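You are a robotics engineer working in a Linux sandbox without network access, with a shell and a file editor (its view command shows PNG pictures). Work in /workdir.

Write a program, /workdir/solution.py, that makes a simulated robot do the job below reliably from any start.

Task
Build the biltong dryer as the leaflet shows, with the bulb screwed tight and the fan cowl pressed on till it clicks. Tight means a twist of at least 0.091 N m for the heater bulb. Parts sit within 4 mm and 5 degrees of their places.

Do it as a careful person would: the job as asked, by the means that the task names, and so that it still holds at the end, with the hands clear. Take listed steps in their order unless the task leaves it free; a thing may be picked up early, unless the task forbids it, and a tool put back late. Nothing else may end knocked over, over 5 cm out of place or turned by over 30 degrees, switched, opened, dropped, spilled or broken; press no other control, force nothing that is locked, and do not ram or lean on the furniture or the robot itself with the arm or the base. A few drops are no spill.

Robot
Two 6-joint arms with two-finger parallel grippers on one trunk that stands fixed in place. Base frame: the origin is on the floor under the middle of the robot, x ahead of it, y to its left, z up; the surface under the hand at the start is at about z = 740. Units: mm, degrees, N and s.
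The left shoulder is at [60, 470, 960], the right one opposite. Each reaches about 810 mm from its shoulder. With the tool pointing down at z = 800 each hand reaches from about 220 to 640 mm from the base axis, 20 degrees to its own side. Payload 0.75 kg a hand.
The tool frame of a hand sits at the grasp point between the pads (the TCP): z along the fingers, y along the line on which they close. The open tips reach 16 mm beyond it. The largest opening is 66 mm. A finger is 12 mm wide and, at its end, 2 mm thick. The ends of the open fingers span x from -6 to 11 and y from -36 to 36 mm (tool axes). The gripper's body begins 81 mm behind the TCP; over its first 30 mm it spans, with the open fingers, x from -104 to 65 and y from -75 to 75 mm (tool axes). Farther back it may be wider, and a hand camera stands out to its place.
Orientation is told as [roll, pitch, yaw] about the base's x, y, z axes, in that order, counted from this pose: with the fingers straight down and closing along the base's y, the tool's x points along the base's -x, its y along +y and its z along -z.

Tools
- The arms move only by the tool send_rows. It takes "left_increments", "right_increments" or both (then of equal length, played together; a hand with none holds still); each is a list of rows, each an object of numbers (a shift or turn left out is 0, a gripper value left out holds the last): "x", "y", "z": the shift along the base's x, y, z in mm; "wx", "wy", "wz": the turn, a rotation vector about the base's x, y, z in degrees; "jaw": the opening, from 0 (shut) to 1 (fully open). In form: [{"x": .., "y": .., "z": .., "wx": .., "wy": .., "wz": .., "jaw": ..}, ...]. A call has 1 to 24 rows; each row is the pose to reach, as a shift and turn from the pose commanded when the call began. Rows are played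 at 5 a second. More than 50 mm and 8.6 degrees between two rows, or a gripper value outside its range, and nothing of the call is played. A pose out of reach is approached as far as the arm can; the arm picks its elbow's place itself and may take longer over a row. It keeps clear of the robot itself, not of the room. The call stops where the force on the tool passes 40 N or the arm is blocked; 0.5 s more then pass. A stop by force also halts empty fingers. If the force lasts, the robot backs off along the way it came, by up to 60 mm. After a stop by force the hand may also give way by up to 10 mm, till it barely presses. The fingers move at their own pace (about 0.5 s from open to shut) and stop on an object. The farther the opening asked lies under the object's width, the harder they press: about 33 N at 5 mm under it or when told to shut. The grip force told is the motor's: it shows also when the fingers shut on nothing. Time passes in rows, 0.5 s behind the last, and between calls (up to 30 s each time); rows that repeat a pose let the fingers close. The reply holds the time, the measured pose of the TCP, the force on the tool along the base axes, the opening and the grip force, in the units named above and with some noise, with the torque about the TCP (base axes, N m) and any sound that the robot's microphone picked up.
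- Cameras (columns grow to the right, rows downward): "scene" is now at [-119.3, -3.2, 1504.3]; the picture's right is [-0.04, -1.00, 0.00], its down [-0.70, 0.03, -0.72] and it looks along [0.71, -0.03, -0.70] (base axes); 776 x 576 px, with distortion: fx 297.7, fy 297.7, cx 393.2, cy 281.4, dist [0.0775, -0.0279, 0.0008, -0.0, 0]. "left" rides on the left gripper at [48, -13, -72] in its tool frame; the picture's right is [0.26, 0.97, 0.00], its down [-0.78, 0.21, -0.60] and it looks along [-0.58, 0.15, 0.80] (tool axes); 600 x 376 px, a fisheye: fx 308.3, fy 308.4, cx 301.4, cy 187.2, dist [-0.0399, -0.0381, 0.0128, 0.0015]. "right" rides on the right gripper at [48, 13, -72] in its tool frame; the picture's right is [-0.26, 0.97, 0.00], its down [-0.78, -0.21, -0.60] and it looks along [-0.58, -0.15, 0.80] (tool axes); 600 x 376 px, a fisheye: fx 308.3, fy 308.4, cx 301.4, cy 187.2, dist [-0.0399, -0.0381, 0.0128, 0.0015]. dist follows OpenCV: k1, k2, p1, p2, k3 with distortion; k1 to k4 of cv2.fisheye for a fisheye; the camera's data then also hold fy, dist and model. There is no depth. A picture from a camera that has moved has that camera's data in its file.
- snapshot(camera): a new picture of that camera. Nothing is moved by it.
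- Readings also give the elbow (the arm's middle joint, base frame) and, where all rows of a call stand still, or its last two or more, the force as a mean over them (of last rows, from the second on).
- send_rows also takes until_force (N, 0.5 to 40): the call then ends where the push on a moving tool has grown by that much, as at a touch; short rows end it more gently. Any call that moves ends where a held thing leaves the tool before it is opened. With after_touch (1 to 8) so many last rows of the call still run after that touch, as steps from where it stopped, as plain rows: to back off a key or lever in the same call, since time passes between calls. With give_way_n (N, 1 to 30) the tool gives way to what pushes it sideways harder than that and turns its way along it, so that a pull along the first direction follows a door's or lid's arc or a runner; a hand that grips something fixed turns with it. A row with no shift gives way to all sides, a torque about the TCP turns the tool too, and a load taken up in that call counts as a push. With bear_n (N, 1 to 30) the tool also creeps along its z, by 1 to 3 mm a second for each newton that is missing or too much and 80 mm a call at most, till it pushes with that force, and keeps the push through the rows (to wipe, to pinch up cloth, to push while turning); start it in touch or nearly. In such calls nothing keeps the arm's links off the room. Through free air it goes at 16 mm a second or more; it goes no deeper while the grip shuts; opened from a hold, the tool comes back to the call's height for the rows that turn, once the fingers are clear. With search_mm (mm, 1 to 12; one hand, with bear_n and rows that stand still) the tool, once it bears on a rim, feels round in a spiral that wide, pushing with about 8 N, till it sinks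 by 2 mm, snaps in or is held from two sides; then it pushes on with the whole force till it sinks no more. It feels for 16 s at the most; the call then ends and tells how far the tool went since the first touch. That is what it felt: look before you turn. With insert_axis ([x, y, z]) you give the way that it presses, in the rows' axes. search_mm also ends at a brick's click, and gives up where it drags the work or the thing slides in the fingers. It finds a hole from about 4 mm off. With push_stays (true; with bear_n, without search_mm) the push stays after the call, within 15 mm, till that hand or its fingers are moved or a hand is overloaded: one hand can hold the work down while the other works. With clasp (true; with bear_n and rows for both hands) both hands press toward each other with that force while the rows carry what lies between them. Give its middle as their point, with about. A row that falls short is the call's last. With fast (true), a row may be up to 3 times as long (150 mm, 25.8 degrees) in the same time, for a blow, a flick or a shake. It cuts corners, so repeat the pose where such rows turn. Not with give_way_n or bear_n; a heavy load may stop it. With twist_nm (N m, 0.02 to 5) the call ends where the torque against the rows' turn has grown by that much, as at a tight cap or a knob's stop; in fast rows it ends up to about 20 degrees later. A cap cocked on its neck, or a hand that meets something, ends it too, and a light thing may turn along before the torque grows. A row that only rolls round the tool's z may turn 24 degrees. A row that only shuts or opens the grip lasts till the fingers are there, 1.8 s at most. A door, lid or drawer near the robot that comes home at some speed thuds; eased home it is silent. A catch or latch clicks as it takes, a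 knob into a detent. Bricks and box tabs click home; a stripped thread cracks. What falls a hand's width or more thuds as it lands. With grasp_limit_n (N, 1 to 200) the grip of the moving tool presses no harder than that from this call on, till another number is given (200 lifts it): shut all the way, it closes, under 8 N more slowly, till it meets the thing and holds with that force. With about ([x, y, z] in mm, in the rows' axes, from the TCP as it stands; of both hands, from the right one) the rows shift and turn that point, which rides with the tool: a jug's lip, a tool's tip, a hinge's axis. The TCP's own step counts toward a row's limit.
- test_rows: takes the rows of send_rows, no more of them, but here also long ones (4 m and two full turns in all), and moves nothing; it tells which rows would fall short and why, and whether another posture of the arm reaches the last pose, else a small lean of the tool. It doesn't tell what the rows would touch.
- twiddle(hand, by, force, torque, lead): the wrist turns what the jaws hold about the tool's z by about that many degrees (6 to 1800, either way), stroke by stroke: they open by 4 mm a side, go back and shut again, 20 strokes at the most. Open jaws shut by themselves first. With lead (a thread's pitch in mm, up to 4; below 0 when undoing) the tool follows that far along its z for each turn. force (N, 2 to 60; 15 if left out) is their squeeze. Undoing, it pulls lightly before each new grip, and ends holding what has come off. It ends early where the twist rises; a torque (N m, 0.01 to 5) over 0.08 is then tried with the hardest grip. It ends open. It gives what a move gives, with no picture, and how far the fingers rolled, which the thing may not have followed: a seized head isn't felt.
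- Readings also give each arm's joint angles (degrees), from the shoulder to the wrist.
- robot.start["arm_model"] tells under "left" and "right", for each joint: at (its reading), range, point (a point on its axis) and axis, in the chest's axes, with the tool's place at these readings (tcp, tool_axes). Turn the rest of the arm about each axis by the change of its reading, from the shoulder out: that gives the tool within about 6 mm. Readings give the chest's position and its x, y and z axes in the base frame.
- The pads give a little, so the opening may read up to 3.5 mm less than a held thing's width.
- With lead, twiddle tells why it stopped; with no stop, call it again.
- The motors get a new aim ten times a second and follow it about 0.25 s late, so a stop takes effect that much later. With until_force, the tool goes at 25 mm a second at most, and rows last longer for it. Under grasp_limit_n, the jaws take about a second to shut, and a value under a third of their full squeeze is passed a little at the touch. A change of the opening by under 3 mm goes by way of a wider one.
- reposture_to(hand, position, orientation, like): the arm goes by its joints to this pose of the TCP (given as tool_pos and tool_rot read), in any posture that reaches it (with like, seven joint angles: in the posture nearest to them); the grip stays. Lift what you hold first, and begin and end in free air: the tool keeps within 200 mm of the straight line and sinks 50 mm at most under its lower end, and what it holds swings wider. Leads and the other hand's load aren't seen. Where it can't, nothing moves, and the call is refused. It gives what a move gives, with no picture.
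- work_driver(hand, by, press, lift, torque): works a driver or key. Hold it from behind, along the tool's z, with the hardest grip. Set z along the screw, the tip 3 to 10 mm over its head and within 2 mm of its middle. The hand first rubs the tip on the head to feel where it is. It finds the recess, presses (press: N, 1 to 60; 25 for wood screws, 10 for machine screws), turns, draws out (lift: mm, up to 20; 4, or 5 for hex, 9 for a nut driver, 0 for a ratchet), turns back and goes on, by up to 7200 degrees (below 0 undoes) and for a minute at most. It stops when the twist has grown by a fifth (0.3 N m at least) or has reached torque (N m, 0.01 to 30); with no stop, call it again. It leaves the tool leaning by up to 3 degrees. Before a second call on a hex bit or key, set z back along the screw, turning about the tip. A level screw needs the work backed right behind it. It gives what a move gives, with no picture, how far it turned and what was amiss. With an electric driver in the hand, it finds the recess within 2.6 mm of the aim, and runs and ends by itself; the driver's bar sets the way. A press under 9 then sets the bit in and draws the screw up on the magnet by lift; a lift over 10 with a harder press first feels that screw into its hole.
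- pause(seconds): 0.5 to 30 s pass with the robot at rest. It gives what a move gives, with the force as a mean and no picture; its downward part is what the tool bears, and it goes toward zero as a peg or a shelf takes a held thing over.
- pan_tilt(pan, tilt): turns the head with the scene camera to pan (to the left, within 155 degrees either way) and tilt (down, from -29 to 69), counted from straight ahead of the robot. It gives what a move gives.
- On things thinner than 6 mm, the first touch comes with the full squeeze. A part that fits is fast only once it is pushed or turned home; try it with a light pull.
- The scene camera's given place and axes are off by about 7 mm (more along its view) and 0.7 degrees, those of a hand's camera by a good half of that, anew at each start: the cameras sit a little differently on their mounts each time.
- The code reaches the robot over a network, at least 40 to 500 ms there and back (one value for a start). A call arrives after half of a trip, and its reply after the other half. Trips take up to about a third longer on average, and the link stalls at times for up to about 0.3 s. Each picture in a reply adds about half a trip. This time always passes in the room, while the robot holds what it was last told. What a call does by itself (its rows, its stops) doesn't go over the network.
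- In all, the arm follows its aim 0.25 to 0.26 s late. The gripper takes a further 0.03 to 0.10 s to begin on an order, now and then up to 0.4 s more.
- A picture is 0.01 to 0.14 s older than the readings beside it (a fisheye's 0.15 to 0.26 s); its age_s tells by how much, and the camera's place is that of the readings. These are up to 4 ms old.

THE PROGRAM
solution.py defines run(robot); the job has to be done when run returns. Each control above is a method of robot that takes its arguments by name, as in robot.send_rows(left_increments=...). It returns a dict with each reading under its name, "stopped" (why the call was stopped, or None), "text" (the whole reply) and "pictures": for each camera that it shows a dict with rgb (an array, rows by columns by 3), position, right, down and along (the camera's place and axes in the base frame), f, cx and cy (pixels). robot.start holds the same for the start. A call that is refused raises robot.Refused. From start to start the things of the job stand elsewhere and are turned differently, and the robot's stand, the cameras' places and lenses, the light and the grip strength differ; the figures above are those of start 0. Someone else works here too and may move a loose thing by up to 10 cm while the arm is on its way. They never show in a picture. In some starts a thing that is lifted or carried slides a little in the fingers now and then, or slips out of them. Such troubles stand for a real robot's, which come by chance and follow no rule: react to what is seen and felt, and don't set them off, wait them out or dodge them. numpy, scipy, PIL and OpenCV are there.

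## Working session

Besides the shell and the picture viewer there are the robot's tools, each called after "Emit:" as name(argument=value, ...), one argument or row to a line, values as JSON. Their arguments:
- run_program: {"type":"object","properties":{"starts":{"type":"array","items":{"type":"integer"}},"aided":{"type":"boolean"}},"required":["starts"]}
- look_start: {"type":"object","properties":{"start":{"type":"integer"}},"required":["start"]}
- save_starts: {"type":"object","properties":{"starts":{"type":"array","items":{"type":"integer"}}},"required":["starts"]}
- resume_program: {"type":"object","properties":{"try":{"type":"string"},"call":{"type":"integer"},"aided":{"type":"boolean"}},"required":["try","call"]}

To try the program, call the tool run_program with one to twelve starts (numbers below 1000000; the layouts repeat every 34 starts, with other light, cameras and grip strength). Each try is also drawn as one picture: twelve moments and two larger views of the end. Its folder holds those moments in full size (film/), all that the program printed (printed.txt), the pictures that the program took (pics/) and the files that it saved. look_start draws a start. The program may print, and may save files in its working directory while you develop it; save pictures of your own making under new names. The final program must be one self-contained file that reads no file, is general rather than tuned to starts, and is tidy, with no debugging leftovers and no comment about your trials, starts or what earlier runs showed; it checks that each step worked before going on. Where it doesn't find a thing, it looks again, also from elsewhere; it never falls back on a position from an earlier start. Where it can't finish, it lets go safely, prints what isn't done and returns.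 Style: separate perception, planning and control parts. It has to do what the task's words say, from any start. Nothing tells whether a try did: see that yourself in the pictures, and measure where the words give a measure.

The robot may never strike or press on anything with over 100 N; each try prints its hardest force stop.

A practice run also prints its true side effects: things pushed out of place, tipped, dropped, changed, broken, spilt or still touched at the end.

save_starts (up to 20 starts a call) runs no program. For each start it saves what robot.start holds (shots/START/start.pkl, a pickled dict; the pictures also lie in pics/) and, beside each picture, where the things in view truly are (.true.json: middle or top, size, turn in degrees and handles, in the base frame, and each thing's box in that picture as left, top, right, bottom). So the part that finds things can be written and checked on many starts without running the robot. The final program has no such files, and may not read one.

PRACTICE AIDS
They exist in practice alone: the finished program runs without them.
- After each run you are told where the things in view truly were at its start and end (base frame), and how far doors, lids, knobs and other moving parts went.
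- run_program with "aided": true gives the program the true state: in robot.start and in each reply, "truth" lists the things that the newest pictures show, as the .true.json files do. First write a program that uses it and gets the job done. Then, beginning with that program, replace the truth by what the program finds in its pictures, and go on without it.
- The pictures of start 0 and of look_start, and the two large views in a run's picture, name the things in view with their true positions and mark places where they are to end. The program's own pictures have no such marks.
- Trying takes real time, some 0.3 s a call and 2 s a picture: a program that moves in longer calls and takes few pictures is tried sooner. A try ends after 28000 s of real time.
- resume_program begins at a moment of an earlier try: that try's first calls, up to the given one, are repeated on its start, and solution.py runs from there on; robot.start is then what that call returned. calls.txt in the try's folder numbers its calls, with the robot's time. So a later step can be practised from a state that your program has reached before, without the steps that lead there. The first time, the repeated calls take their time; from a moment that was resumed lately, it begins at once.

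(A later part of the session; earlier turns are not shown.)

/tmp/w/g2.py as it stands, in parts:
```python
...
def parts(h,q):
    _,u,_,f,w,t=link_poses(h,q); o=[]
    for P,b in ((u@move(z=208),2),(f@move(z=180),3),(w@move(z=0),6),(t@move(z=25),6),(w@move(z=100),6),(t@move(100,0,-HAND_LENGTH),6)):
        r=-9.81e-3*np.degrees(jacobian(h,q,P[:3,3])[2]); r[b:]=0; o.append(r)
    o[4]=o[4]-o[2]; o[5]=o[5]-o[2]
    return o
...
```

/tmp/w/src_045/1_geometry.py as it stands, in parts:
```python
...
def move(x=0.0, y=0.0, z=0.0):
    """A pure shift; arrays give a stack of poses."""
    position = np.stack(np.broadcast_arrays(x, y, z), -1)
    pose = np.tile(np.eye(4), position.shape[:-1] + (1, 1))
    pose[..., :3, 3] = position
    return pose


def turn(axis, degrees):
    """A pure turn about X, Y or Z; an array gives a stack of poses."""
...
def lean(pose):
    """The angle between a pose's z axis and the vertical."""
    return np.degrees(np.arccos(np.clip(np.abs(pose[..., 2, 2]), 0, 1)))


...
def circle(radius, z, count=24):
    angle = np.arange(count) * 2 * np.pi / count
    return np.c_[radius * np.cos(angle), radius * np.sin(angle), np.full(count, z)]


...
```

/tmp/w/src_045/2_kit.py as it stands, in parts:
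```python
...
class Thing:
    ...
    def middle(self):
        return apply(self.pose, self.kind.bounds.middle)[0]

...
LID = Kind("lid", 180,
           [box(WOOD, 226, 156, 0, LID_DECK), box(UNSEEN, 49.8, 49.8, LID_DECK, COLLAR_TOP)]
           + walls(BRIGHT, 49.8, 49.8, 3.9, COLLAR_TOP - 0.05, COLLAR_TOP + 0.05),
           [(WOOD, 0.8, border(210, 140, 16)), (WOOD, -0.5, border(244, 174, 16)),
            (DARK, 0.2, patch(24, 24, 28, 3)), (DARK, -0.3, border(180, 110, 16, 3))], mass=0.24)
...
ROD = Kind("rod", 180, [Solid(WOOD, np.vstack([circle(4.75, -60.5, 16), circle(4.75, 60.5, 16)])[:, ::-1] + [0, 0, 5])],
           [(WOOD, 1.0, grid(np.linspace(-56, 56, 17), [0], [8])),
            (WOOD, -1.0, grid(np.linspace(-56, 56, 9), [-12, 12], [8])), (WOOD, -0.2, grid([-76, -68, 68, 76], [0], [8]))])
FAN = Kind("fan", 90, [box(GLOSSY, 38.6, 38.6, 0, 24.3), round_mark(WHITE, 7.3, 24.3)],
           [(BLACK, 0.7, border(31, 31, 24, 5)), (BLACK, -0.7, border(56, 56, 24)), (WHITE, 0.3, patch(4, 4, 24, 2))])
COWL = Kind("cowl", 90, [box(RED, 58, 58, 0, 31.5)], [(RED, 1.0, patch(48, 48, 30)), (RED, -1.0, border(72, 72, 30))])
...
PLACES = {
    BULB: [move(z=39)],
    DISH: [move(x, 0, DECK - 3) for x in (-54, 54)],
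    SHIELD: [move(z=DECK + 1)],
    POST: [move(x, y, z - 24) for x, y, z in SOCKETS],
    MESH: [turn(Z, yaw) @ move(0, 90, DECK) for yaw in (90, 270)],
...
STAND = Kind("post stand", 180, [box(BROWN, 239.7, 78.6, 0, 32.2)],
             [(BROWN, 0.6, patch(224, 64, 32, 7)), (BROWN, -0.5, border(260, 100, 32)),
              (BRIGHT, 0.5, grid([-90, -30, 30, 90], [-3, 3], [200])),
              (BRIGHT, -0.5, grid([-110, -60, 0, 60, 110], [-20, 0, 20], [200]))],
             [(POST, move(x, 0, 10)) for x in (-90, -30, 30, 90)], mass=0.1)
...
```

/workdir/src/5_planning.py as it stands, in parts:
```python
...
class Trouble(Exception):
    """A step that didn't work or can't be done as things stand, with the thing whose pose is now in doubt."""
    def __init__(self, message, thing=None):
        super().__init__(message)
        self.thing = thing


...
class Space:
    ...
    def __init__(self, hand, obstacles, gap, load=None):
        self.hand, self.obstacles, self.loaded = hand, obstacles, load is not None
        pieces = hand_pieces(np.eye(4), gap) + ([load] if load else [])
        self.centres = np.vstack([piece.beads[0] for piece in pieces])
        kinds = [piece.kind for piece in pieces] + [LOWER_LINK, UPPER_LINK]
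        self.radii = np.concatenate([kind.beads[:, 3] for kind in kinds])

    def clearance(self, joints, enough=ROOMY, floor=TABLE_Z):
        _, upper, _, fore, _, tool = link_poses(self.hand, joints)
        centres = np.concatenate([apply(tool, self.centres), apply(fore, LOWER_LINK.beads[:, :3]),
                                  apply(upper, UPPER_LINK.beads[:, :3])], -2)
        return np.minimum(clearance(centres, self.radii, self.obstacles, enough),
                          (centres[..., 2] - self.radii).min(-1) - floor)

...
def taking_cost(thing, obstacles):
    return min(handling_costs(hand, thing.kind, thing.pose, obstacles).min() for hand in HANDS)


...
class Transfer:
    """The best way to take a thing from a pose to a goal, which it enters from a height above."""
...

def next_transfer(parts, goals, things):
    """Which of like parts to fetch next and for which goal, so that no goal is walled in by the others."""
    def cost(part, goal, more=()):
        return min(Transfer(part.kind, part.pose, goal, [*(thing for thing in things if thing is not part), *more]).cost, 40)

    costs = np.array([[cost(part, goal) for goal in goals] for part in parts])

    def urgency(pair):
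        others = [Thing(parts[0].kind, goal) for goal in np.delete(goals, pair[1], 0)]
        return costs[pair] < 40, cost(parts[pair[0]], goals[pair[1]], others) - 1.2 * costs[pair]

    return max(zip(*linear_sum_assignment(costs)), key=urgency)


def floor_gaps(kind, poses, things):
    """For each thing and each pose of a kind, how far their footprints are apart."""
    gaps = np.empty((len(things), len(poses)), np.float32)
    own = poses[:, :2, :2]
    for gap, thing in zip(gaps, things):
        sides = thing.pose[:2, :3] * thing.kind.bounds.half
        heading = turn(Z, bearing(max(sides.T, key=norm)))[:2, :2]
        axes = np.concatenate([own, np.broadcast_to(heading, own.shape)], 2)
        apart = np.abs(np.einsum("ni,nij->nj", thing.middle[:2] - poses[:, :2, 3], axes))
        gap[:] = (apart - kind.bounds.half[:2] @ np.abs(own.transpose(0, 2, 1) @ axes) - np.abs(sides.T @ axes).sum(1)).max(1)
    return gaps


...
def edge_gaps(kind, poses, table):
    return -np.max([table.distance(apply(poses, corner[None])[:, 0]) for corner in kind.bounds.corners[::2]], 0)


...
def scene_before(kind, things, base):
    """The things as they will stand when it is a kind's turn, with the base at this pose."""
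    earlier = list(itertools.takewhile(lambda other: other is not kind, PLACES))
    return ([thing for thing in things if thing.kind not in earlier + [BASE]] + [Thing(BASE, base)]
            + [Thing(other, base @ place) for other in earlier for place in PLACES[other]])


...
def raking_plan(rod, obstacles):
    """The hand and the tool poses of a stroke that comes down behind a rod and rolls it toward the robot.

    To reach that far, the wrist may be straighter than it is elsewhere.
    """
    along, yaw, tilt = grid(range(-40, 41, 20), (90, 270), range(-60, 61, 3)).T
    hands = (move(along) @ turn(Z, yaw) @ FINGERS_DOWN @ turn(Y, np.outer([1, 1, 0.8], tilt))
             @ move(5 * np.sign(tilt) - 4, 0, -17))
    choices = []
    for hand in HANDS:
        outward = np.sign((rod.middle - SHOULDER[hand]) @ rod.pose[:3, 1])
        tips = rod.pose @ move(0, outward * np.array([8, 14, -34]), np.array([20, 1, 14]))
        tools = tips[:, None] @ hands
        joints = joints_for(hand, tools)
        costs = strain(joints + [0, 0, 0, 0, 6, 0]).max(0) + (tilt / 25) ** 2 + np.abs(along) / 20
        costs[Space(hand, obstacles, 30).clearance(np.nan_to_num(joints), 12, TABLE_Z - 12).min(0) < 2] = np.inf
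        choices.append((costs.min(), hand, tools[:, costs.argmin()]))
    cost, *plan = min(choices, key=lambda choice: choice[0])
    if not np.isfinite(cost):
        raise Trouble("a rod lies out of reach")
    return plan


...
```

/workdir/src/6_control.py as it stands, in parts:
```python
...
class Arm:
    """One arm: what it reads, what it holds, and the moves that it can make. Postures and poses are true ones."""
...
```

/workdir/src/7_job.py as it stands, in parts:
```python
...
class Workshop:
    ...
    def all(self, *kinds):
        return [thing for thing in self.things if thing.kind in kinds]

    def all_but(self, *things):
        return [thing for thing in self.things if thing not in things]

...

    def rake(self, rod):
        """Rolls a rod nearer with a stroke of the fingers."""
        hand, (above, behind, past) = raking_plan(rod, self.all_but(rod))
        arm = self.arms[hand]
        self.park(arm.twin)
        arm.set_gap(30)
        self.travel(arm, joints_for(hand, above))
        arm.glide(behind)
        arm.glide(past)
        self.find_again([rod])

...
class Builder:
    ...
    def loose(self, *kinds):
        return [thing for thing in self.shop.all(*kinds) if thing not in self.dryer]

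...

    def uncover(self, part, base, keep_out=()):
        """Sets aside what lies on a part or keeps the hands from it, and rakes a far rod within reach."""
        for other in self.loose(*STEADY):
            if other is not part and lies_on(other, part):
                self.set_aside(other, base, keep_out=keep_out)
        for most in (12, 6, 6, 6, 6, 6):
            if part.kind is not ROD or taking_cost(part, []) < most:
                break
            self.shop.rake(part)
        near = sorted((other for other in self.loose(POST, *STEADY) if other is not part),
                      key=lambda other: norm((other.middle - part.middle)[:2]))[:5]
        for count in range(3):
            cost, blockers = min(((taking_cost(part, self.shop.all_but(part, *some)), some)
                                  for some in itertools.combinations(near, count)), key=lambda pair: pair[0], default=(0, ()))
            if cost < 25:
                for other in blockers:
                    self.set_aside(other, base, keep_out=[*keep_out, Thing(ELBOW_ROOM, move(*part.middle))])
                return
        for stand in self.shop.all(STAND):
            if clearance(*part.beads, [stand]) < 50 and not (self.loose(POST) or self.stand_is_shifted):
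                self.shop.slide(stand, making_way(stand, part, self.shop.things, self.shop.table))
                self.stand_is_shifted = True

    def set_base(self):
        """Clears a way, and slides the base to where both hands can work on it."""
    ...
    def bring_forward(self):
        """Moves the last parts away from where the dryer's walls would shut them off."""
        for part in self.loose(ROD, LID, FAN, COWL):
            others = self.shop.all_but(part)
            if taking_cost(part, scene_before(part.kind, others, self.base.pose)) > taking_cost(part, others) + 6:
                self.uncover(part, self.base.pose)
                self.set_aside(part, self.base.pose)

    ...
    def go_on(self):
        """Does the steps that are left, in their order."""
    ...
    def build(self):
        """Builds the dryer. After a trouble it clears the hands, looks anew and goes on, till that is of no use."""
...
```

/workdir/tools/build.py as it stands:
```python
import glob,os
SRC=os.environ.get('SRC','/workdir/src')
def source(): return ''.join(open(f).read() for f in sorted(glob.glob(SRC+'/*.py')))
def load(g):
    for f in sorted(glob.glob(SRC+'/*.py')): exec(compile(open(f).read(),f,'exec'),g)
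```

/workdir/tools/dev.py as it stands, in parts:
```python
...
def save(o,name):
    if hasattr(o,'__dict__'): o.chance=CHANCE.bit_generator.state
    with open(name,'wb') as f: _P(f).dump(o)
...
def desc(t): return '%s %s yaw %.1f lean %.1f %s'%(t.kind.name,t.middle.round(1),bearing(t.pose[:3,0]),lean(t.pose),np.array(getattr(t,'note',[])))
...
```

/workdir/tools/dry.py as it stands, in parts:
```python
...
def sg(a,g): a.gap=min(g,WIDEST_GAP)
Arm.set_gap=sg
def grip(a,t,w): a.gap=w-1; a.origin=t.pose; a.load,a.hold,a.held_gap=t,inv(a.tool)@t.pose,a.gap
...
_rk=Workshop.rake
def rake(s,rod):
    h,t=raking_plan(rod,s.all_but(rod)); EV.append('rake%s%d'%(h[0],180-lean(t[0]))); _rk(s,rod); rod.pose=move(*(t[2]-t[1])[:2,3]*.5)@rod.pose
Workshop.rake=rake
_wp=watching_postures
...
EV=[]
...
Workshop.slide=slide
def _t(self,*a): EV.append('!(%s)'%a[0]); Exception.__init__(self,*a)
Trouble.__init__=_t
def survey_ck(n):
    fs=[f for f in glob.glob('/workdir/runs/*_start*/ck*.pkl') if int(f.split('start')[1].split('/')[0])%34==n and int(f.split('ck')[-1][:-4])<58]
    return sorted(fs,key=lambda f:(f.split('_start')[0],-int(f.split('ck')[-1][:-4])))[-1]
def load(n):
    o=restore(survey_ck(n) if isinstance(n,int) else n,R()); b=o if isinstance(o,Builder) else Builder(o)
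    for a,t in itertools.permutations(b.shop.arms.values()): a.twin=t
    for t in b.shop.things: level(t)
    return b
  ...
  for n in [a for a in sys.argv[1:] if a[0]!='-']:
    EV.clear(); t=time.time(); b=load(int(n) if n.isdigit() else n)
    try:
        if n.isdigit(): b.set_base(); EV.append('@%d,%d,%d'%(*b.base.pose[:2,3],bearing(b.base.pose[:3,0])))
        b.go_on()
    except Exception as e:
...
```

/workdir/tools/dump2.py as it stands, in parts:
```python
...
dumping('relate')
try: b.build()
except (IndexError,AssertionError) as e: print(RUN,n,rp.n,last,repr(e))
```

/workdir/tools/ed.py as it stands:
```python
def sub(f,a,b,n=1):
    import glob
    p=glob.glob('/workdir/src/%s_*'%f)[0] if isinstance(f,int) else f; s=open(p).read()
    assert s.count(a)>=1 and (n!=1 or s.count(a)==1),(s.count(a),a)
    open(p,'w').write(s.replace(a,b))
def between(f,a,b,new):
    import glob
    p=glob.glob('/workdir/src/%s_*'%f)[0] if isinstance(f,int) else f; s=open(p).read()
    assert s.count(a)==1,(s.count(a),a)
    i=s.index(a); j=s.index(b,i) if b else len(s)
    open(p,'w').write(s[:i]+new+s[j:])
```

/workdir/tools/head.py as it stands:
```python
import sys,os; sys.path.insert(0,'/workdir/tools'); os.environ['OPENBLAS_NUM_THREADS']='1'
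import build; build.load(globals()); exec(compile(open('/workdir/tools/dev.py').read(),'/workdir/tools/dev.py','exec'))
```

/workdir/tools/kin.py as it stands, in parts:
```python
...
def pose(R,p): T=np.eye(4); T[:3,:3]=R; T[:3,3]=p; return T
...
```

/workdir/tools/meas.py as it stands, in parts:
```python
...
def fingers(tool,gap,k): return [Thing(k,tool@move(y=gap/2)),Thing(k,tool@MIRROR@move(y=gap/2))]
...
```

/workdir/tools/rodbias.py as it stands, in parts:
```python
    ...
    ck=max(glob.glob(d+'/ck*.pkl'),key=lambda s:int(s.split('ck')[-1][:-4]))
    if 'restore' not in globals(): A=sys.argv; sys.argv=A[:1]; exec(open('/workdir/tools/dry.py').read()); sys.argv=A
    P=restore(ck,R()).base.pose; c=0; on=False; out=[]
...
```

```bash
cd /workdir; sed -n 150,215p src/2_kit.py; grep -n "def new_group" -A16 src/*.py; ls runs/045_start64 | head -30
```

```text
    COWL: [move(z=DECK + 158 + LID_DECK)],
}
STEADY = (BULB, DISH, SHIELD, ROD, LID, FAN, COWL)  # the kinds that stand firmly on the bare table
PANELS = (MESH, PANE)
ON_TOP = (ROD, LID, FAN, COWL)

STAND = Kind("post stand", 180, [box(BROWN, 239.7, 78.6, 0, 32.2)],
             [(BROWN, 0.6, patch(224, 64, 32, 7)), (BROWN, -0.5, border(260, 100, 32)),
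              (BRIGHT, 0.5, grid([-90, -30, 30, 90], [-3, 3], [200])),
              (BRIGHT, -0.5, grid([-110, -60, 0, 60, 110], [-20, 0, 20], [200]))],
             [(POST, move(x, 0, 10)) for x in (-90, -30, 30, 90)], mass=0.1)
RACK = Kind("panel rack", 360, [box(BROWN, 140, 160, 0, 12.5)] + [box(UNSEEN, 15, 156, 12.5, 48, x) for x in (-29, 29)],
            [(WOOD, 0.25, grid(np.linspace(-42, 42, 5), [-60, -20], [168])),
             (WOOD, 0.25, grid([-41, 41], [-60], [60, 120])), (WOOD, -0.3, grid([-20, 0, 20], [-60], [60, 120])),
             (BLUE, 0.25, grid([-70, -25, 25, 70], [20, 60], [168])),
             (BROWN, 0.25, grid([-62, -50, 50, 62], [-74], [12])), (BROWN, -0.25, grid([-80, -40, 0, 40, 80], [-100], [12]))],
            [(kind, move(0, y, 13.5)) for kind, y in ((MESH, -60), (MESH, -20), (PANE, 20), (PANE, 60))])
TRAY = Kind("tray", 360,
            [box(BROWN, 163.6, 111.2, 0, 8.3), drum(BROWN, 13, 8.3, 21, 62), drum(DARK, 7.5, 20.95, 21.05, 62)]
            + [box(BROWN, 12, 104, 8.3, 20, x) for x in (-73, 17)],
            [(BROWN, 0.9, patch(150, 98, 8, 7)), (BROWN, -0.9, border(180, 128, 8)),
             (DARK, 0.3, grid([62], [0], [21])), (DARK, -0.3, grid([-40], [-20, 20], [8]))])
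LEAFLET = Kind("leaflet", 360,
               [Solid(WHITE, [(x, y + t, z) for x in (-210, 210) for y, z in ((0, 2), (143, 266)) for t in (0, 3)]),
                Solid(UNSEEN, [(x, y, z) for x in (-209, 209) for y, z in ((4, 0), (190, 0), (144, 260))])],
               [(colour, weight, apply(move(0, 70, 132) @ turn(X, 61.6), points).round()) for colour in (WHITE, BRIGHT)
                for weight, points in ((0.4, patch(390, 270, 0, 7)), (0.4, border(400, 280, 0)), (-0.7, border(450, 330, 0)))])

PLATFORM = Thing(Kind("platform", 360, [box(UNSEEN, 580, 1210, 700, 835, -112)]), np.eye(4))
ELBOW_ROOM = Kind("elbow room", 90, [box(UNSEEN, 360, 360, 0, 20)])
FINGER = Kind("finger", 360,
              [Solid(BLACK, [(-1.1, 0, 16.9), (8.9, 0, 16.9), (-0.1, 1.9, 16.9), (8.9, 1.9, 16.9),
                             (-23.26, 6.12, -45), (-20.3, 18, -45), (16.3, 4, -20), (16.3, 17.9, -20)]),
               Solid(UNSEEN, np.vstack([grid([-10, 17], [5, 19], [-21]), grid([-18, 29], [7, 26], [-44]),
                                        grid([-30, 30], [9, 27], [-75])]))], beads=finger_beads())


def arm_piece(name, solids):
    return Kind(name, 360, solids, beads=np.vstack([solid.beads(40.0) * [1, 1, 1, 1.2] for solid in solids]))


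PALM = arm_piece("palm", [box(UNSEEN, 80, 156, -105, -75), box(UNSEEN, 34, 56, -100, -68, 48),
                          box(UNSEEN, 90, 62, -138, -95, -85), box(UNSEEN, 70, 70, -235, -105)])
LOWER_LINK = arm_piece("forearm", [box(UNSEEN, 66, 66, -30, FOREARM)])
UPPER_LINK = arm_piece("upper arm", [box(UNSEEN, 80, 80, 0, UPPER_ARM + 20, -15)])


def hand_pieces(tool, gap):
    """Both fingers and the palm, as things."""
    mirror = np.diag([1.0, -1.0, 1.0, 1.0])
    return [Thing(FINGER, tool @ move(y=gap / 2)), Thing(FINGER, tool @ mirror @ move(y=gap / 2)), Thing(PALM, tool)]


def arm_pieces(hand, joints, gap):
    _, upper, _, fore, _, tool = link_poses(hand, joints)
    return hand_pieces(tool, gap) + [Thing(LOWER_LINK, fore), Thing(UPPER_LINK, upper)]
src/4_finding.py:91:def new_group(kind):
src/4_finding.py-92-    """A thing that is yet to be found, with the parts that come standing in it."""
src/4_finding.py-93-    return [Thing(kind, np.eye(4))] + [Thing(held, place) for held, place in kind.holds]
src/4_finding.py-94-
src/4_finding.py-95-
src/4_finding.py-96-def put_at(group, pose):
src/4_finding.py-97-    """Moves things as one, so that the first of them has the pose."""
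src/4_finding.py-98-    change = pose @ inv(group[0].pose)
src/4_finding.py-99-    for thing in group:
src/4_finding.py-100-        thing.pose = change @ thing.pose
src/4_finding.py-101-
src/4_finding.py-102-
src/4_finding.py-103-def nearest_alike(kind, pose, reference):
src/4_finding.py-104-    """Of the poses in which a thing looks the same, the one that is turned least from the reference."""
src/4_finding.py-105-    return min(pose @ turn(Z, np.arange(0, 360, kind.period or 3)), key=lambda other: norm(other - reference))
src/4_finding.py-106-
src/4_finding.py-107-
calls.txt
ck191.pkl
ck236.pkl
ck276.pkl
ck301.pkl
ck39.pkl
ck409.pkl
ck442.pkl
ck474.pkl
ck503.pkl
ck534.pkl
ck565.pkl
ck658.pkl
ck686.pkl
ck71.pkl
ck722.pkl
ck760.pkl
ck813.pkl
ck847.pkl
ck881.pkl
ck97.pkl
film
film.png
log.txt
o_0042_refine.jpg
o_0049_find_in_hand.jpg
o_0049_put_down.jpg
o_0056_refine.jpg
o_0059_refine.jpg
o_0064_refine.jpg
```

```bash
cd /tmp/w/t1; cat > e.py <<'E'
exec(open('/workdir/tools/ed.py').read())
between(5,'def next_transfer','def floor_gaps','''def next_transfer(parts, goals, things):
    """Which of like parts to fetch next and for which goal, so that no part or goal is shut off by the others."""
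    def cost(part, goal, scene):
        return min(Transfer(part.kind, part.pose, goal, [thing for thing in scene if thing is not part]).cost, 40)

    now, alone = (np.array([[cost(part, goal, scene) for goal in goals] for part in parts])
                  for scene in (things, [thing for thing in things if thing not in parts]))

    def urgency(pair):
        others = [Thing(parts[0].kind, goal) for goal in np.delete(goals, pair[1], 0)]
        return now[pair] < 40, cost(parts[pair[0]], goals[pair[1]], things + others) - 1.2 * now[pair]

    return max(zip(*linear_sum_assignment(now + alone)), key=urgency)


''')
sub('/workdir/tools/dry.py',"def _t(self,*a): EV.append('!(%s)'%a[0]); Exception.__init__(self,*a)","def _t(self,m,thing=None): EV.append('!(%s)'%m); Exception.__init__(self,m); self.thing=thing")
sub('/workdir/tools/dry.py',"        b.go_on()","        b.build()")
sub('/workdir/tools/dry.py',"EV.clear(); t=time.time()","CHANCE=np.random.default_rng(SEED); EV.clear(); t=time.time()")
sub('/workdir/tools/dry.py',"Arm.set_gap=sg","Arm.set_gap=sg; Arm.take_command=lambda a:None")
E
python e.py; grep -n "def next_transfer" -A18 /workdir/src/5_planning.py | tail -6
cat > d11.py <<'E'
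import sys; sys.argv=['x']
__name__='x'
exec(open('/workdir/tools/dry.py').read())
b=load(11)
print(survey_ck(11))
b.set_base()
try: b.go_on()
except Trouble as e: print(e)
print(EV)
for t in b.shop.things: print(desc(t))
for part in b.loose(ROD):
    print(taking_cost(part,[]),taking_cost(part,b.shop.all_but(part)))
    for o in b.shop.all_but(part): 
        c=taking_cost(part,[o])
        if c>taking_cost(part,[])+.5: print(desc(o),c)
E
(STDOUT=1 python d11.py > a.txt 2>&1 & python /workdir/tools/dry.py 28 17 > b.txt 2>&1; wait); cat a.txt b.txt; grep -n "rod\|stand" /workdir/runs/045_start79/log.txt | grep "TAKE\|ASIDE\|TROUBLE"
```

```text
356-
357-
358-def floor_gaps(kind, poses, things):
359-    """For each thing and each pose of a kind, how far their footprints are apart."""
360-    gaps = np.empty((len(things), len(poses)), np.float32)
361-    own = poses[:, :2, :2]
/workdir/runs/045_start79/ck40.pkl
the rod can't be taken anywhere
['cowl>0', 'dish>0', 'bulbL0', 'dishL5', 'dishR11', 'shieR2', 'postL5', 'postR4', 'postR2', 'postR2', 'meshL0', 'meshL2', 'paneL4', 'paneL8', 'rodR4', 'rodR9', 'stand[0. 0.]', "!(the rod can't be taken anywhere)"]
platform [-112.     0.   767.5] yaw 0.0 lean 0.0 []
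base [373.7 120.9 763.7] yaw 179.0 lean 0.0 [0.73 0.91]
lid [339.3 439.6 754.1] yaw -85.0 lean 0.0 [0.73 0.7 ]
post stand [ 531.1 -129.7  756.1] yaw 89.3 lean 0.0 [0.73 0.62]
post [462.6  64.3 841.3] yaw 179.0 lean 0.0 []
post [284.7 177.5 841.3] yaw 179.0 lean 0.0 []
post [282.7  67.5 841.3] yaw 179.0 lean 0.0 []
post [464.6 174.2 841.3] yaw 179.0 lean 0.0 []
leaflet [ 778.6 -106.6  867.7] yaw -89.7 lean 0.9 [0.74 0.97]
panel rack [625.1 381.4 763.9] yaw -77.2 lean 0.0 [0.72 0.87]
mesh panel [283.7 122.5 852.9] yaw 89.0 lean 0.0 []
mesh panel [463.6 119.2 852.9] yaw -91.0 lean 0.0 []
notched pane [374.7 175.9 852.9] yaw -1.0 lean 0.0 []
notched pane [372.6  65.9 852.9] yaw 179.0 lean 0.0 []
tray [410.2 -67.2 750.6] yaw -95.1 lean 0.0 [0.93 0.79]
cowl [410.  660.  755.8] yaw 30.0 lean 0.0 [0.69 0.88]
dish [319.7 121.9 776.1] yaw 179.0 lean 0.0 [0.65 0.78]
dish [427.6 119.9 776.1] yaw 179.0 lean 0.0 [0.7  0.72]
shield [373.7 120.9 804. ] yaw 179.0 lean 0.0 [0.76 0.94]
fan [ 405.2 -235.4  750.9] yaw -27.6 lean 0.5 [0.65 0.84]
bulb [373.7 120.9 805.8] yaw 179.0 lean 0.0 [0.68 0.92]
rod [594.6  58.2 744.5] yaw 41.8 lean 0.3 [0.83 0.97]
rod [373.7 120.9 929.3] yaw -91.0 lean 0.0 [0.84 0.95]
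rod [323.7 121.8 929.3] yaw -91.0 lean 0.0 [0.83 0.94]
6.857212917966594 inf
post stand [ 531.1 -129.7  756.1] yaw 89.3 lean 0.0 [0.73 0.62] inf
post [462.6  64.3 841.3] yaw 179.0 lean 0.0 [] 11.050192969623247
mesh panel [463.6 119.2 852.9] yaw -91.0 lean 0.0 [] 8.238047535253173
notched pane [372.6  65.9 852.9] yaw 179.0 lean 0.0 [] 8.773721457280303
28 28s cowl>0 @375,42,-6 bulbR1 dishR7 dishR7 shieR1 postR3 postR0 postR1 postR1 meshL4 meshL8 paneL9 paneL10 rodR2 rodR4 rodR10 lidL1 fanR5 cowlR2
17 37s @366,116,85 bulbL1 dishL8 dishR8 shieL1 postR9 postR5 postR1 postR2 meshL0 meshL1 paneL0 paneL0 rodL5 rodR7 rodR11 lidL1 fanL5 cowlL1
1412:TAKE rod [ 337.1 -158.9  743.5] yaw 87.4 lean 0.1 [0.83 0.94] right tilt 37 roll 0
1493:TAKE rod [ 645.5 -196.7  745.3] yaw 83.8 lean 0.2 [0.84 0.95] right tilt 38 roll -6
1563:TAKE post stand [ 530.5 -129.2  755.9] yaw 89.1 lean 0.0 [0.73 0.62] right tilt 22 roll 0
1583:ASIDE rod [594.6  58.2 744.5] yaw 41.8 lean 0.3 [0.83 0.97]
1584:TAKE rod [594.6  58.2 744.5] yaw 41.8 lean 0.3 [0.83 0.97] right tilt 46 roll -13
1614:TAKE rod [269.7 -58.2 746.6] yaw 89.8 lean 0.2 [0.83 0.97] left tilt 14 roll 0
```

```bash
cd /tmp/w/t1; cat >> d11.py <<'E'
save(b,'/tmp/w/t1/s11.pkl')
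stand,=b.shop.all(STAND); others=b.shop.all_but(stand,part)
print('without stand',taking_cost(part,others))
for yaw in (-15,0,15):
  for r in (20,33,40):
    poses = move(*circle(r, 0, 12).T) @ stand.pose@turn(Z,yaw)
    ok=np.minimum(floor_gaps(STAND, poses, others + [part]).min(0), edge_gaps(STAND, poses, b.shop.table)) > 4
    print(yaw,r,[('%.0f'%taking_cost(part,[Thing(STAND,p),*others]))+('' if k else 'x') for p,k in zip(poses,ok)])
E
STDOUT=1 python d11.py 2>&1 | tail -11
```

```text
notched pane [372.6  65.9 852.9] yaw 179.0 lean 0.0 [] 8.773721457280303
without stand 11.050192969623247
-15 20 ['inf', 'inf', 'inf', 'inf', 'inf', 'inf', 'inf', 'inf', 'inf', 'inf', 'inf', 'inf']
-15 33 ['inf', 'infx', 'infx', 'infx', 'infx', 'infx', 'infx', 'infx', 'inf', 'inf', 'inf', 'inf']
-15 40 ['inf', 'infx', 'infx', 'infx', 'infx', 'infx', 'infx', 'infx', 'inf', 'inf', 'inf', 'inf']
0 20 ['inf', 'inf', 'inf', 'inf', 'inf', 'infx', 'infx', 'inf', 'inf', 'inf', 'inf', 'inf']
0 33 ['inf', 'inf', 'infx', 'infx', 'infx', 'infx', 'infx', 'infx', 'inf', 'inf', 'inf', 'inf']
0 40 ['inf', 'infx', 'infx', 'infx', 'infx', 'infx', 'infx', 'infx', 'inf', 'inf', 'inf', 'inf']
15 20 ['inf', 'inf', 'infx', 'infx', 'infx', 'infx', 'infx', 'infx', 'infx', 'infx', 'inf', 'inf']
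15 33 ['inf', 'inf', 'infx', 'infx', 'infx', 'infx', 'infx', 'infx', 'infx', 'infx', 'inf', 'inf']
15 40 ['inf', 'infx', 'infx', 'infx', 'infx', 'infx', 'infx', 'infx', 'infx', 'infx', 'inf', 'inf']
```

```bash
cd /tmp/w/t1; cat > d11b.py <<'E'
import sys; sys.argv=['x']
__name__='x'
exec(open('/workdir/tools/dry.py').read())
for n in (11,'/tmp/w/t1/s11.pkl'):
  b=load(n)
  if n==11: b.set_base()
  part=min(b.loose(ROD),key=lambda t:norm(t.middle[:2]-(594,58)))
  for i in range(6):
    others=b.shop.all_but(part)
    print(desc(part),'free %.1f now %.1f later %.1f'%(taking_cost(part,[]),taking_cost(part,others),taking_cost(part,scene_before(ROD,others,b.base.pose))))
    try: b.shop.rake(part); print(EV[-1])
    except Trouble as e: print(e); break
E
STDOUT=1 python d11b.py 2>&1 | tail -31; grep -h "RAKE\|REFOUND rod" /workdir/runs/04[0-5]*/log.txt | head -40
```

```text
rod [594.6  58.2 744.5] yaw 41.8 lean 0.3 [0.83 0.97] free 6.9 now inf later inf
rakel143
rod [579.4  75.2 744.5] yaw 41.8 lean 0.3 [0.83 0.97] free 7.0 now 8.7 later inf
rakel149
rod [563.9  92.5 744.5] yaw 41.8 lean 0.3 [0.83 0.97] free 6.0 now 6.5 later 8.9
rakel155
rod [548.4 109.9 744.5] yaw 41.8 lean 0.3 [0.83 0.97] free 4.4 now 4.7 later 6.4
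rakel161
rod [532.8 127.3 744.5] yaw 41.8 lean 0.3 [0.83 0.97] free 2.8 now 3.1 later 5.1
rakel164
rod [517.1 144.9 744.5] yaw 41.8 lean 0.3 [0.83 0.97] free 1.6 now 1.9 later 3.5
rakel170
rod [594.6  58.2 744.5] yaw 41.8 lean 0.3 [0.83 0.97] free 6.9 now inf later inf
rakel119
rod [579.8  74.7 744.5] yaw 41.8 lean 0.3 [0.83 0.97] free 7.0 now inf later inf
a rod lies out of reach
REFOUND rod [366.7 275.5 743.3] yaw 59.6 lean 0.0 [0.87 0.97]
REFOUND rod [373.5  73.5 926.2] yaw 82.6 lean 0.1 [0.7  0.49]
REFOUND rod [ 532.3 -272.   744. ] yaw 85.4 lean 2.3 [0.41 0.78]
REFOUND rod [ 727.3 -147.4  744.2] yaw -76.1 lean 0.1 [0.86 0.98]
REFOUND rod [627.1  -7.  746.8] yaw -74.8 lean 0.0 [0.66 0.87]
REFOUND rod [629.9  -4.8 748.6] yaw -76.0 lean 0.2 [0.7  0.77]
REFOUND rod [452.8 664.1 742.5] yaw 14.7 lean 0.3 [0.93 0.92]
REFOUND rod [570.8 304.1 744.5] yaw -37.5 lean 0.2 [0.89 0.96]
REFOUND rod [366.1 119.3 929.7] yaw 178.0 lean 0.3 [0.7  0.92]
REFOUND rod [625.3  43.1 744.4] yaw -17.3 lean 0.3 [0.89 0.95]
REFOUND rod [ 379.  -285.4  744.9] yaw -0.2 lean 0.1 [0.85 0.95]
REFOUND rod [ 529.4 -305.9  744.3] yaw -47.0 lean 0.1 [0.91 0.97]
REFOUND rod [ 520.1 -313.7  743. ] yaw -54.8 lean 0.1 [0.9  0.98]
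REFOUND rod [ 313.4 -102.5  749.8] yaw 25.5 lean 6.5 [0.7  0.96]
RAKE rod [ 689.2 -144.7  743.7] yaw -66.9 lean 0.1 [0.88 0.98]
RAKE rod [ 689.2 -144.7  743.7] yaw -66.9 lean 0.1 [0.88 0.98]
REFOUND rod [ 677.  -150.7  739.7] yaw -66.9 lean 0.1 [0.91 0.94]
RAKE rod [ 677.  -150.7  739.7] yaw -66.9 lean 0.1 [0.91 0.94]
REFOUND rod [ 632.  -169.9  745.5] yaw -66.8 lean 0.0 [0.9  0.98]
REFOUND rod [ 687.6 -146.2  744.1] yaw -67.0 lean 0.2 [0.86 0.96]
RAKE rod [ 687.6 -146.2  744.1] yaw -67.0 lean 0.2 [0.86 0.96]
REFOUND rod [ 669.2 -155.3  746.4] yaw -66.9 lean 0.2 [0.87 0.95]
RAKE rod [ 669.2 -155.3  746.4] yaw -66.9 lean 0.2 [0.87 0.95]
REFOUND rod [ 653.9 -160.3  741.1] yaw -67.7 lean 0.5 [0.89 0.95]
RAKE rod [ 653.9 -160.3  741.1] yaw -67.7 lean 0.5 [0.89 0.95]
REFOUND rod [ 624.1 -173.9  744.8] yaw -67.3 lean 0.0 [0.87 0.97]
RAKE rod [ 689.  -144.3  743.3] yaw -67.2 lean 0.0 [0.84 0.96]
REFOUND rod [ 668.1 -152.4  745.1] yaw -66.2 lean 0.6 [0.87 0.95]
RAKE rod [ 668.1 -152.4  745.1] yaw -66.2 lean 0.6 [0.87 0.95]
REFOUND rod [ 651.4 -161.3  744.2] yaw -66.6 lean 0.4 [0.79 0.98]
RAKE rod [ 651.4 -161.3  744.2] yaw -66.6 lean 0.4 [0.79 0.98]
REFOUND rod [ 623.  -172.1  747.4] yaw -64.9 lean 0.1 [0.83 0.92]
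RAKE rod [ 623.  -172.1  747.4] yaw -64.9 lean 0.1 [0.83 0.92]
REFOUND rod [ 604.6 -179.5  747.3] yaw -64.3 lean 1.3 [0.66 0.94]
REFOUND rod [273.6 -54.3 766.3] yaw -81.0 lean 10.5 [0.81 0.95]
REFOUND rod [466.9 486.3 745. ] yaw 122.9 lean 0.2 [0.86 0.98]
```

```bash
cd /tmp/w/t1; cat > e.py <<'E'
exec(open('/workdir/tools/ed.py').read())
sub(5,'''and rolls it toward the robot.

    To reach that far, the wrist may be straighter than it is elsewhere.''','''and rolls it toward the robot.

    To reach that far, the wrist may be straighter than it is elsewhere. None if there is no room for such a stroke.''')
sub(5,'''        choices.append((costs.min(), hand, tools[:, costs.argmin()]))
    cost, *plan = min(choices, key=lambda choice: choice[0])
    if not np.isfinite(cost):
        raise Trouble("a rod lies out of reach")
    return plan
''','''        if np.isfinite(costs.min()) and clearance(*Thing(ROD, rod.pose @ move(y=-30 * outward)).beads, obstacles) > 3:
            choices.append((costs.min(), hand, tools[:, costs.argmin()]))
    return min(choices, key=lambda choice: choice[0])[1:] if choices else None
''')
sub(7,'''    def rake(self, rod):
        """Rolls a rod nearer with a stroke of the fingers."""
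        hand, (above, behind, past) = raking_plan(rod, self.all_but(rod))
        arm = self.arms[hand]
''','''    def rake(self, rod, hand, stroke):
        """Rolls a rod nearer with a stroke of the fingers."""
        arm, (above, behind, past) = self.arms[hand], stroke
''')
sub(7,'''        for most in (12, 6, 6, 6, 6, 6):
            if part.kind is not ROD or taking_cost(part, []) < most:
                break
            self.shop.rake(part)
''','''        if part.kind is ROD:
            self.draw_near(part)
''')
sub(7,'''    def uncover(self, part, base, keep_out=()):
        """Sets aside what lies on a part or keeps the hands from it, and rakes a far rod within reach."""
''','''    def draw_near(self, rod):
        """Rakes a rod toward the robot while it lies too far off, or behind things that have to stay."""
        shop, fixed = self.shop, self.shop.all_but(*self.loose(*PLACES))
        for most in (12, 6, 6, 6, 6, 6):
            awkward = taking_cost(rod, []) > most or taking_cost(rod, fixed) > 2 * most
            if not (awkward and (plan := raking_plan(rod, shop.all_but(rod)))):
                break
            shop.rake(rod, *plan)

    def uncover(self, part, base, keep_out=()):
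        """Brings a part within reach, and sets aside what lies on it or keeps the hands from it."""
''')
sub(7,'''        for part in self.loose(ROD, LID, FAN, COWL):
            others = self.shop.all_but(part)
''','''        for rod in self.loose(ROD):
            self.draw_near(rod)
        for part in self.loose(ROD, LID, FAN, COWL):
            others = self.shop.all_but(part)
''')
between('/workdir/tools/dry.py','def rake(s,rod):','Workshop.rake=rake','''def rake(s,rod,h,t):
    EV.append('rake%s%d'%(h[0],180-lean(t[0]))); _rk(s,rod,h,t); rod.pose=move(*(t[2]-t[1])[:2,3]*.5)@rod.pose
''')
E
python e.py; grep -n "self.loose(ROD, LID" /workdir/src/7_job.py; time (python /workdir/tools/dry.py $(seq 0 16) > a.txt 2>&1 & timeout 570 python /workdir/tools/dry.py $(seq 17 33) > b.txt 2>&1; ); cat a.txt b.txt | cut -c1-420
```

```text
556:        for part in self.loose(ROD, LID, FAN, COWL):
0 39s cowl>0 dish>2 @372,20,76 bulbR1 dishR5 dishL6 shieR1 postR4 postR0 postR1 postR3 meshL2 meshL15 paneL4 paneL11 rodR4 rodR12 rod>12 rodR7 lidL1 fanR4 cowlL2
1 42s cowl>0 dish>0 rod>1 rod>4 @361,127,4 bulbL3 dishL5 dishL7 shieR2 postR5 postR3 postR2 postL3 meshL0 meshL1 paneL1 paneL4 rodL1 rodL1 rodR7 lidL0 fanR9 cowlL1
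2 42s cowl>0 dish>1 rod>1 @347,147,-83 bulbL1 dishL4 dishR8 post>0 shieR5 rod>6 postR6 postR1 postR3 postL5 meshL0 meshL1 paneL2 paneL4 rodL0 rodL0 rodR8 lidL0 fanR14 cowlL1
3 42s cowl>0 @351,81,94 bulbL1 dishR7 rod>2 dishL12 shieR1 postR6 postR3 postR2 postR1 meshL1 meshL12 paneL3 paneL7 rodR5 rodR6 rod>9 rodL7 lidL1 fanR5 cowlL1
4 38s dish>0 @377,89,0 bulbR2 dishL6 rod>2 dishR7 shieR2 postR6 postR3 postR2 postR1 meshL0 meshL3 paneL3 paneL3 rodR4 rodR5 rodR12 lidL0 fanR6 cowlR6
5 41s rod>3 rod>1 @348,130,-4 bulbR3 dishR8 dishL9 shieR2 postR10 postL5 postR1 postR4 meshL0 meshL1 paneL0 paneL2 rodL0 rodL0 rodR7 lidL0 fanR8 cowlL3
6 38s cowl>0 @332,82,86 bulbR1 rod>4 dishL7 dishR6 shieR1 postR1 postR10 postR5 postR6 meshL0 meshL3 paneL0 paneL1 rodL0 rodR3 rodL4 lidL1 fanR5 cowlL1
7 40s cowl>0 dish>0 bulb>1 @347,114,90 bulbL0 dishL5 dishR7 shieR2 postR21 postR3 postR2 postR10 meshL0 meshL2 paneL1 paneL2 rodR4 rodL8 rodL10 lidL0 fanR7 cowlL1
8 44s cowl>1 dish>1 rod>1 @354,65,-1 bulbR1 dishR5 dishR7 shieR1 rod>10 postR3 postR2 postR1 postR2 meshL0 meshL2 paneL2 paneL7 rodL1 rodL1 rodR7 lidL0 fanR4 cowlL2
9 40s cowl>0 dish>1 bulb>0 @392,105,-12 bulbL0 dishL4 dishR8 shieL0 postR20 postR7 postR3 postR4 meshL0 meshL5 paneL2 paneL3 rodR5 rodR5 rodL7 lidL1 fanR6 cowlL2
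10 37s @392,96,-2 bulbL6 dishR7 rod>5 dishL9 shieR2 postR22 postR5 postR5 postR2 meshL1 meshL4 paneL3 paneL7 rodL1 rodR4 rodR5 lidL1 fanR7 cowlR6
11 34s cowl>0 dish>0 @372,118,179 bulbL0 dishL6 dishR12 shieR2 rakel143 rakel149 rakel155 postL6 postR3 postR5 postR1 meshL1 meshL2 paneL4 paneL10 rodR4 rodL8 rodR8 lidL0 fanR9 cowlL1
12 37s lid>0 cowl>0 dish>1 @359,94,82 post>0 bulbR8 dishL5 dishR7 shieR2 raker128 raker140 postR4 postL1 postR0 postR1 meshL1 meshL7 paneL2 paneL4 rodL9 rodR15 rod>13 rodR4 lidL0 fanR5 cowlL1
13 42s dish>0 rod>1 @394,94,2 bulbR2 dishL4 dishR8 shieR2 rod>13 postL6 postR4 postR2 postR1 meshL0 meshL3 paneL2 paneL3 rodL1 rodL1 rodR3 lidL1 fanR8 cowlL2
17 44s @366,116,85 bulbL1 dishL8 dishR8 shieL1 postR9 postR5 postR1 postR2 meshL0 meshL1 paneL0 paneL0 rodL5 rodR7 rodR11 lidL1 fanL5 !(the left arm finds no free way) cowlL1
18 41s cowl>0 dish>3 rod>1 @376,95,2 bulbR2 dishL4 dishR6 shieR2 rod>6 postR10 postR4 postR4 postR2 meshL0 meshL3 paneL5 paneL5 rodL1 rodL1 rodR3 lidL0 fanR6 cowlL1
19 41s cowl>0 rod>1 @325,132,-91 bulbR2 dishR8 dishL9 shieR2 postL4 postR2 postR1 postR11 meshL0 meshL1 paneL1 paneL2 rodL0 rodL5 rodR9 lidL0 fanR6 cowlL1
20 42s @366,61,-3 bulbR1 dishR7 rod>3 dishR7 shieR1 rod>11 postR3 postR3 postR1 postR1 meshL0 meshL4 paneL1 paneL4 rodL1 rodR2 rodR4 lidL1 fanR4 cowlL2
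21 37s @369,169,4 post>1 post>1 bulbR14 dishL6 dishL7 shieR7 rod>7 postL1 postL1 postR2 postL5 meshL0 meshL0 paneL0 paneL1 rodL0 rodR9 rodR15 lidL0 fanR16 cowlL9
22 36s @413,91,86 bulbR10 dishL6 dishR7 shieR2 postL12 postR1 postR1 postR10 meshL0 meshL6 paneL0 paneL2 rodR5 rodL6 rodL13 lidL1 fanR8 cowlL4
23 50s @369,69,76 bulb>14 bulbR2 dishR8 dishL11 shieR1 postR5 postR2 postR6 postR1 meshL0 meshL6 paneL0 paneL2 rodL5 rodL8 rodL11 lidL1 fanR5 cowlL2
24 40s cowl>0 bulb>1 @365,124,-2 bulbL0 dishL6 dishR8 shieR3 postR3 postL9 postR2 postR2 meshL0 meshL1 paneL1 paneL1 rodL3 rodR4 rodR6 lidL0 fanR8 cowlL1
25 36s @399,131,-86 bulbR4 dishL5 dishR10 shieR3 postR5 postR3 postR1 postL8 meshL0 meshL3 paneL1 paneL1 rodL6 rodL7 rodR15 lidL1 fanR13 cowlL2
26 40s cowl>0 dish>0 @347,79,82 post>1 bulbR8 dishL5 dishR7 shieR4 postR4 postL1 postR0 postR1 meshL1 meshL4 paneL5 paneL10 rodR5 rodR7 rod>1 rodL7 lidL1 fanR5 cowlL1
27 43s cowl>0 dish>1 @356,92,1 bulbR15 dishL5 rod>4 dishR8 shieR2 postL5 postR3 postR3 postR1 meshL0 meshL2 paneL2 paneL5 rodL1 rodR3 rodL7 lidL0 fanR5 cowlL1
28 31s cowl>0 @376,42,-7 bulbR1 dishR7 dishR7 shieR1 postR3 postR2 postR0 postR1 meshL4 meshL8 paneL9 paneL10 rodR2 rodR4 rodR10 lidL1 fanR5 cowlR2
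29 35s cowl>0 dish>0 rod>1 @356,113,0 bulbR2 dishL4 dishR7 shieR2 postR11 postR4 postR2 postR3 meshL0 meshL1 paneL0 paneL0 rodL1 rodR4 rodR15 lidL0 fanR7 cowlL1
30 33s cowl>0 dish>1 @363,103,92 bulbL2 dishL5 dishR7 shieR2 postR2 postR1 postL6 postR9 meshL0 meshL4 paneL0 paneL1 rodR5 rodL8 rodR12 lidL0 fanR7 cowlL1
real	9m30.015s
user	9m20.027s
sys	0m1.390s
```

```bash
cd /tmp/w/t1; python /workdir/tools/dry.py 31 32 33 | cut -c1-420; tail -3 a.txt | cut -c1-420; cd /workdir; cat tools/mk.py; python tools/mk.py traced; echo "ROD_PLAY=0.8" >> solution.py; tail -30 solution.py; rm -rf /tmp/w/src_046; cp -r src /tmp/w/src_046
```

```text
31 39s cowl>0 @336,80,0 bulbR1 dishR6 rod>4 dishL6 shieR1 postR3 postR3 postR2 postR1 meshL0 meshL1 paneL0 paneL1 rodL1 rodR4 rodR4 lidL0 fanR4 cowlL1
32 38s cowl>0 rod>1 @367,68,-4 bulbR1 dishR6 dishR6 shieR1 postL6 postR2 postR3 postR0 meshL0 meshL3 paneL2 paneL2 rodL1 rodR2 rodR3 lidL0 fanR5 cowlL2
33 43s @395,98,74 bulbL0 dishL6 rod>3 dishR8 shieR2 rod>9 postR9 postR1 postR2 postL9 meshL0 meshL3 paneL0 paneL3 rodL0 rodL1 rodR9 lidL1 fanR6 cowlL3
14 31s cowl>0 @368,60,84 bulbR1 dishR6 dishL8 shieR11 postR3 postR6 postR0 postR1 meshL2 meshL9 paneL2 paneL4 rodR3 rodR7 rodR15 lidL1 fanR6 cowlL2
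15 37s cowl>0 @316,126,-85 bulbR2 dishR7 rod>4 dishL8 shieR2 postR9 postR8 postR1 postR2 meshL0 meshL1 paneL1 paneL3 rodL0 rodR5 rodR14 lidL0 fanR7 cowlL1
16 39s dish>2 @336,166,98 bulbR4 dishL4 dishL6 shieR3 postR3 postR8 postR2 postL3 meshL1 meshL1 paneL2 paneL4 rodL1 rodR13 stand[-29.  16.] rod>10 rodL2 lidL0 fanR15 cowlL2
import sys; sys.path.insert(0,'/workdir/tools')
import build
s=build.source()
if sys.argv[1]=='traced':
    s+='\n\n'+open('/workdir/tools/dev.py').read().replace('from mont import montage\n','')+open('/workdir/tools/trace.py').read()
    s+='''
MINUTES=%s
_run=run
wrapm(Workshop,'survey',None,lambda s,r:checkpoint(s,'survey'))
@guarded
def run(robot):
    _run(Spy(robot)); log('DONE')
'''%(sys.argv[2] if len(sys.argv)>2 else 100)
open('/workdir/solution.py','w').write(s)
wrapm(Arm,'carry',None,lambda s,r,poses,*v:len(poses)>1 and LAST.get('part') is s.load and log('  CARRIED',to_twist(inv(LAST['goal'])@s.load.pose).round(1),'dq',(s.joints-joints_for(s.hand,poses[-1]@inv(s.hold))).round(1)))
wrapm(Builder,'insert',None,lambda s,r,arm,place:log('INSERTED',to_twist(inv(s.base.pose@place)@arm.load.pose).round(1)))
wrapm(Builder,'add',None,lambda s,r,p,pl:ck(s,p.kind.name))
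wrapm(Builder,'set_base',None,lambda s,r:ck(s,'base'))
wrapm(Builder,'tighten',None,lambda s,r,b:ck(s,'tight'))
def only(*kinds):
    f=Builder.add_all
    Builder.add_all=lambda s,k:k in kinds and f(s,k)
    if BULB not in kinds: Builder.tighten=lambda *a:None
    if COWL not in kinds: Builder.snap_on=lambda *a:None
def start_no(): return int(os.getcwd().split('start')[-1])
def resume(robot,path):
    o=restore(path,Spy(robot,int(path.split('ck')[-1][:-4]))); b=o if isinstance(o,Builder) else Builder(o)
    for a,t in itertools.permutations(b.shop.arms.values()): a.twin=t
    return b
def guarded(f):
    def run(robot):
        try: f(robot)
        except Exception as e: log(traceback.format_exc()); print('EXC',repr(e))
    return run
Arm.push=0.0; Arm.in_command=True; Arm.heard_click=False; Builder.stand_is_shifted=False; Builder.base_is_set=True; Builder.bulb_is_tight=False
wrapm(Builder,'bulb_height',None,lambda s,r,*a:log('BULBZ %.1f'%r,desc(s.base)))

MINUTES=100
_run=run
wrapm(Workshop,'survey',None,lambda s,r:checkpoint(s,'survey'))
@guarded
def run(robot):
    _run(Spy(robot)); log('DONE')
ROD_PLAY=0.8
```

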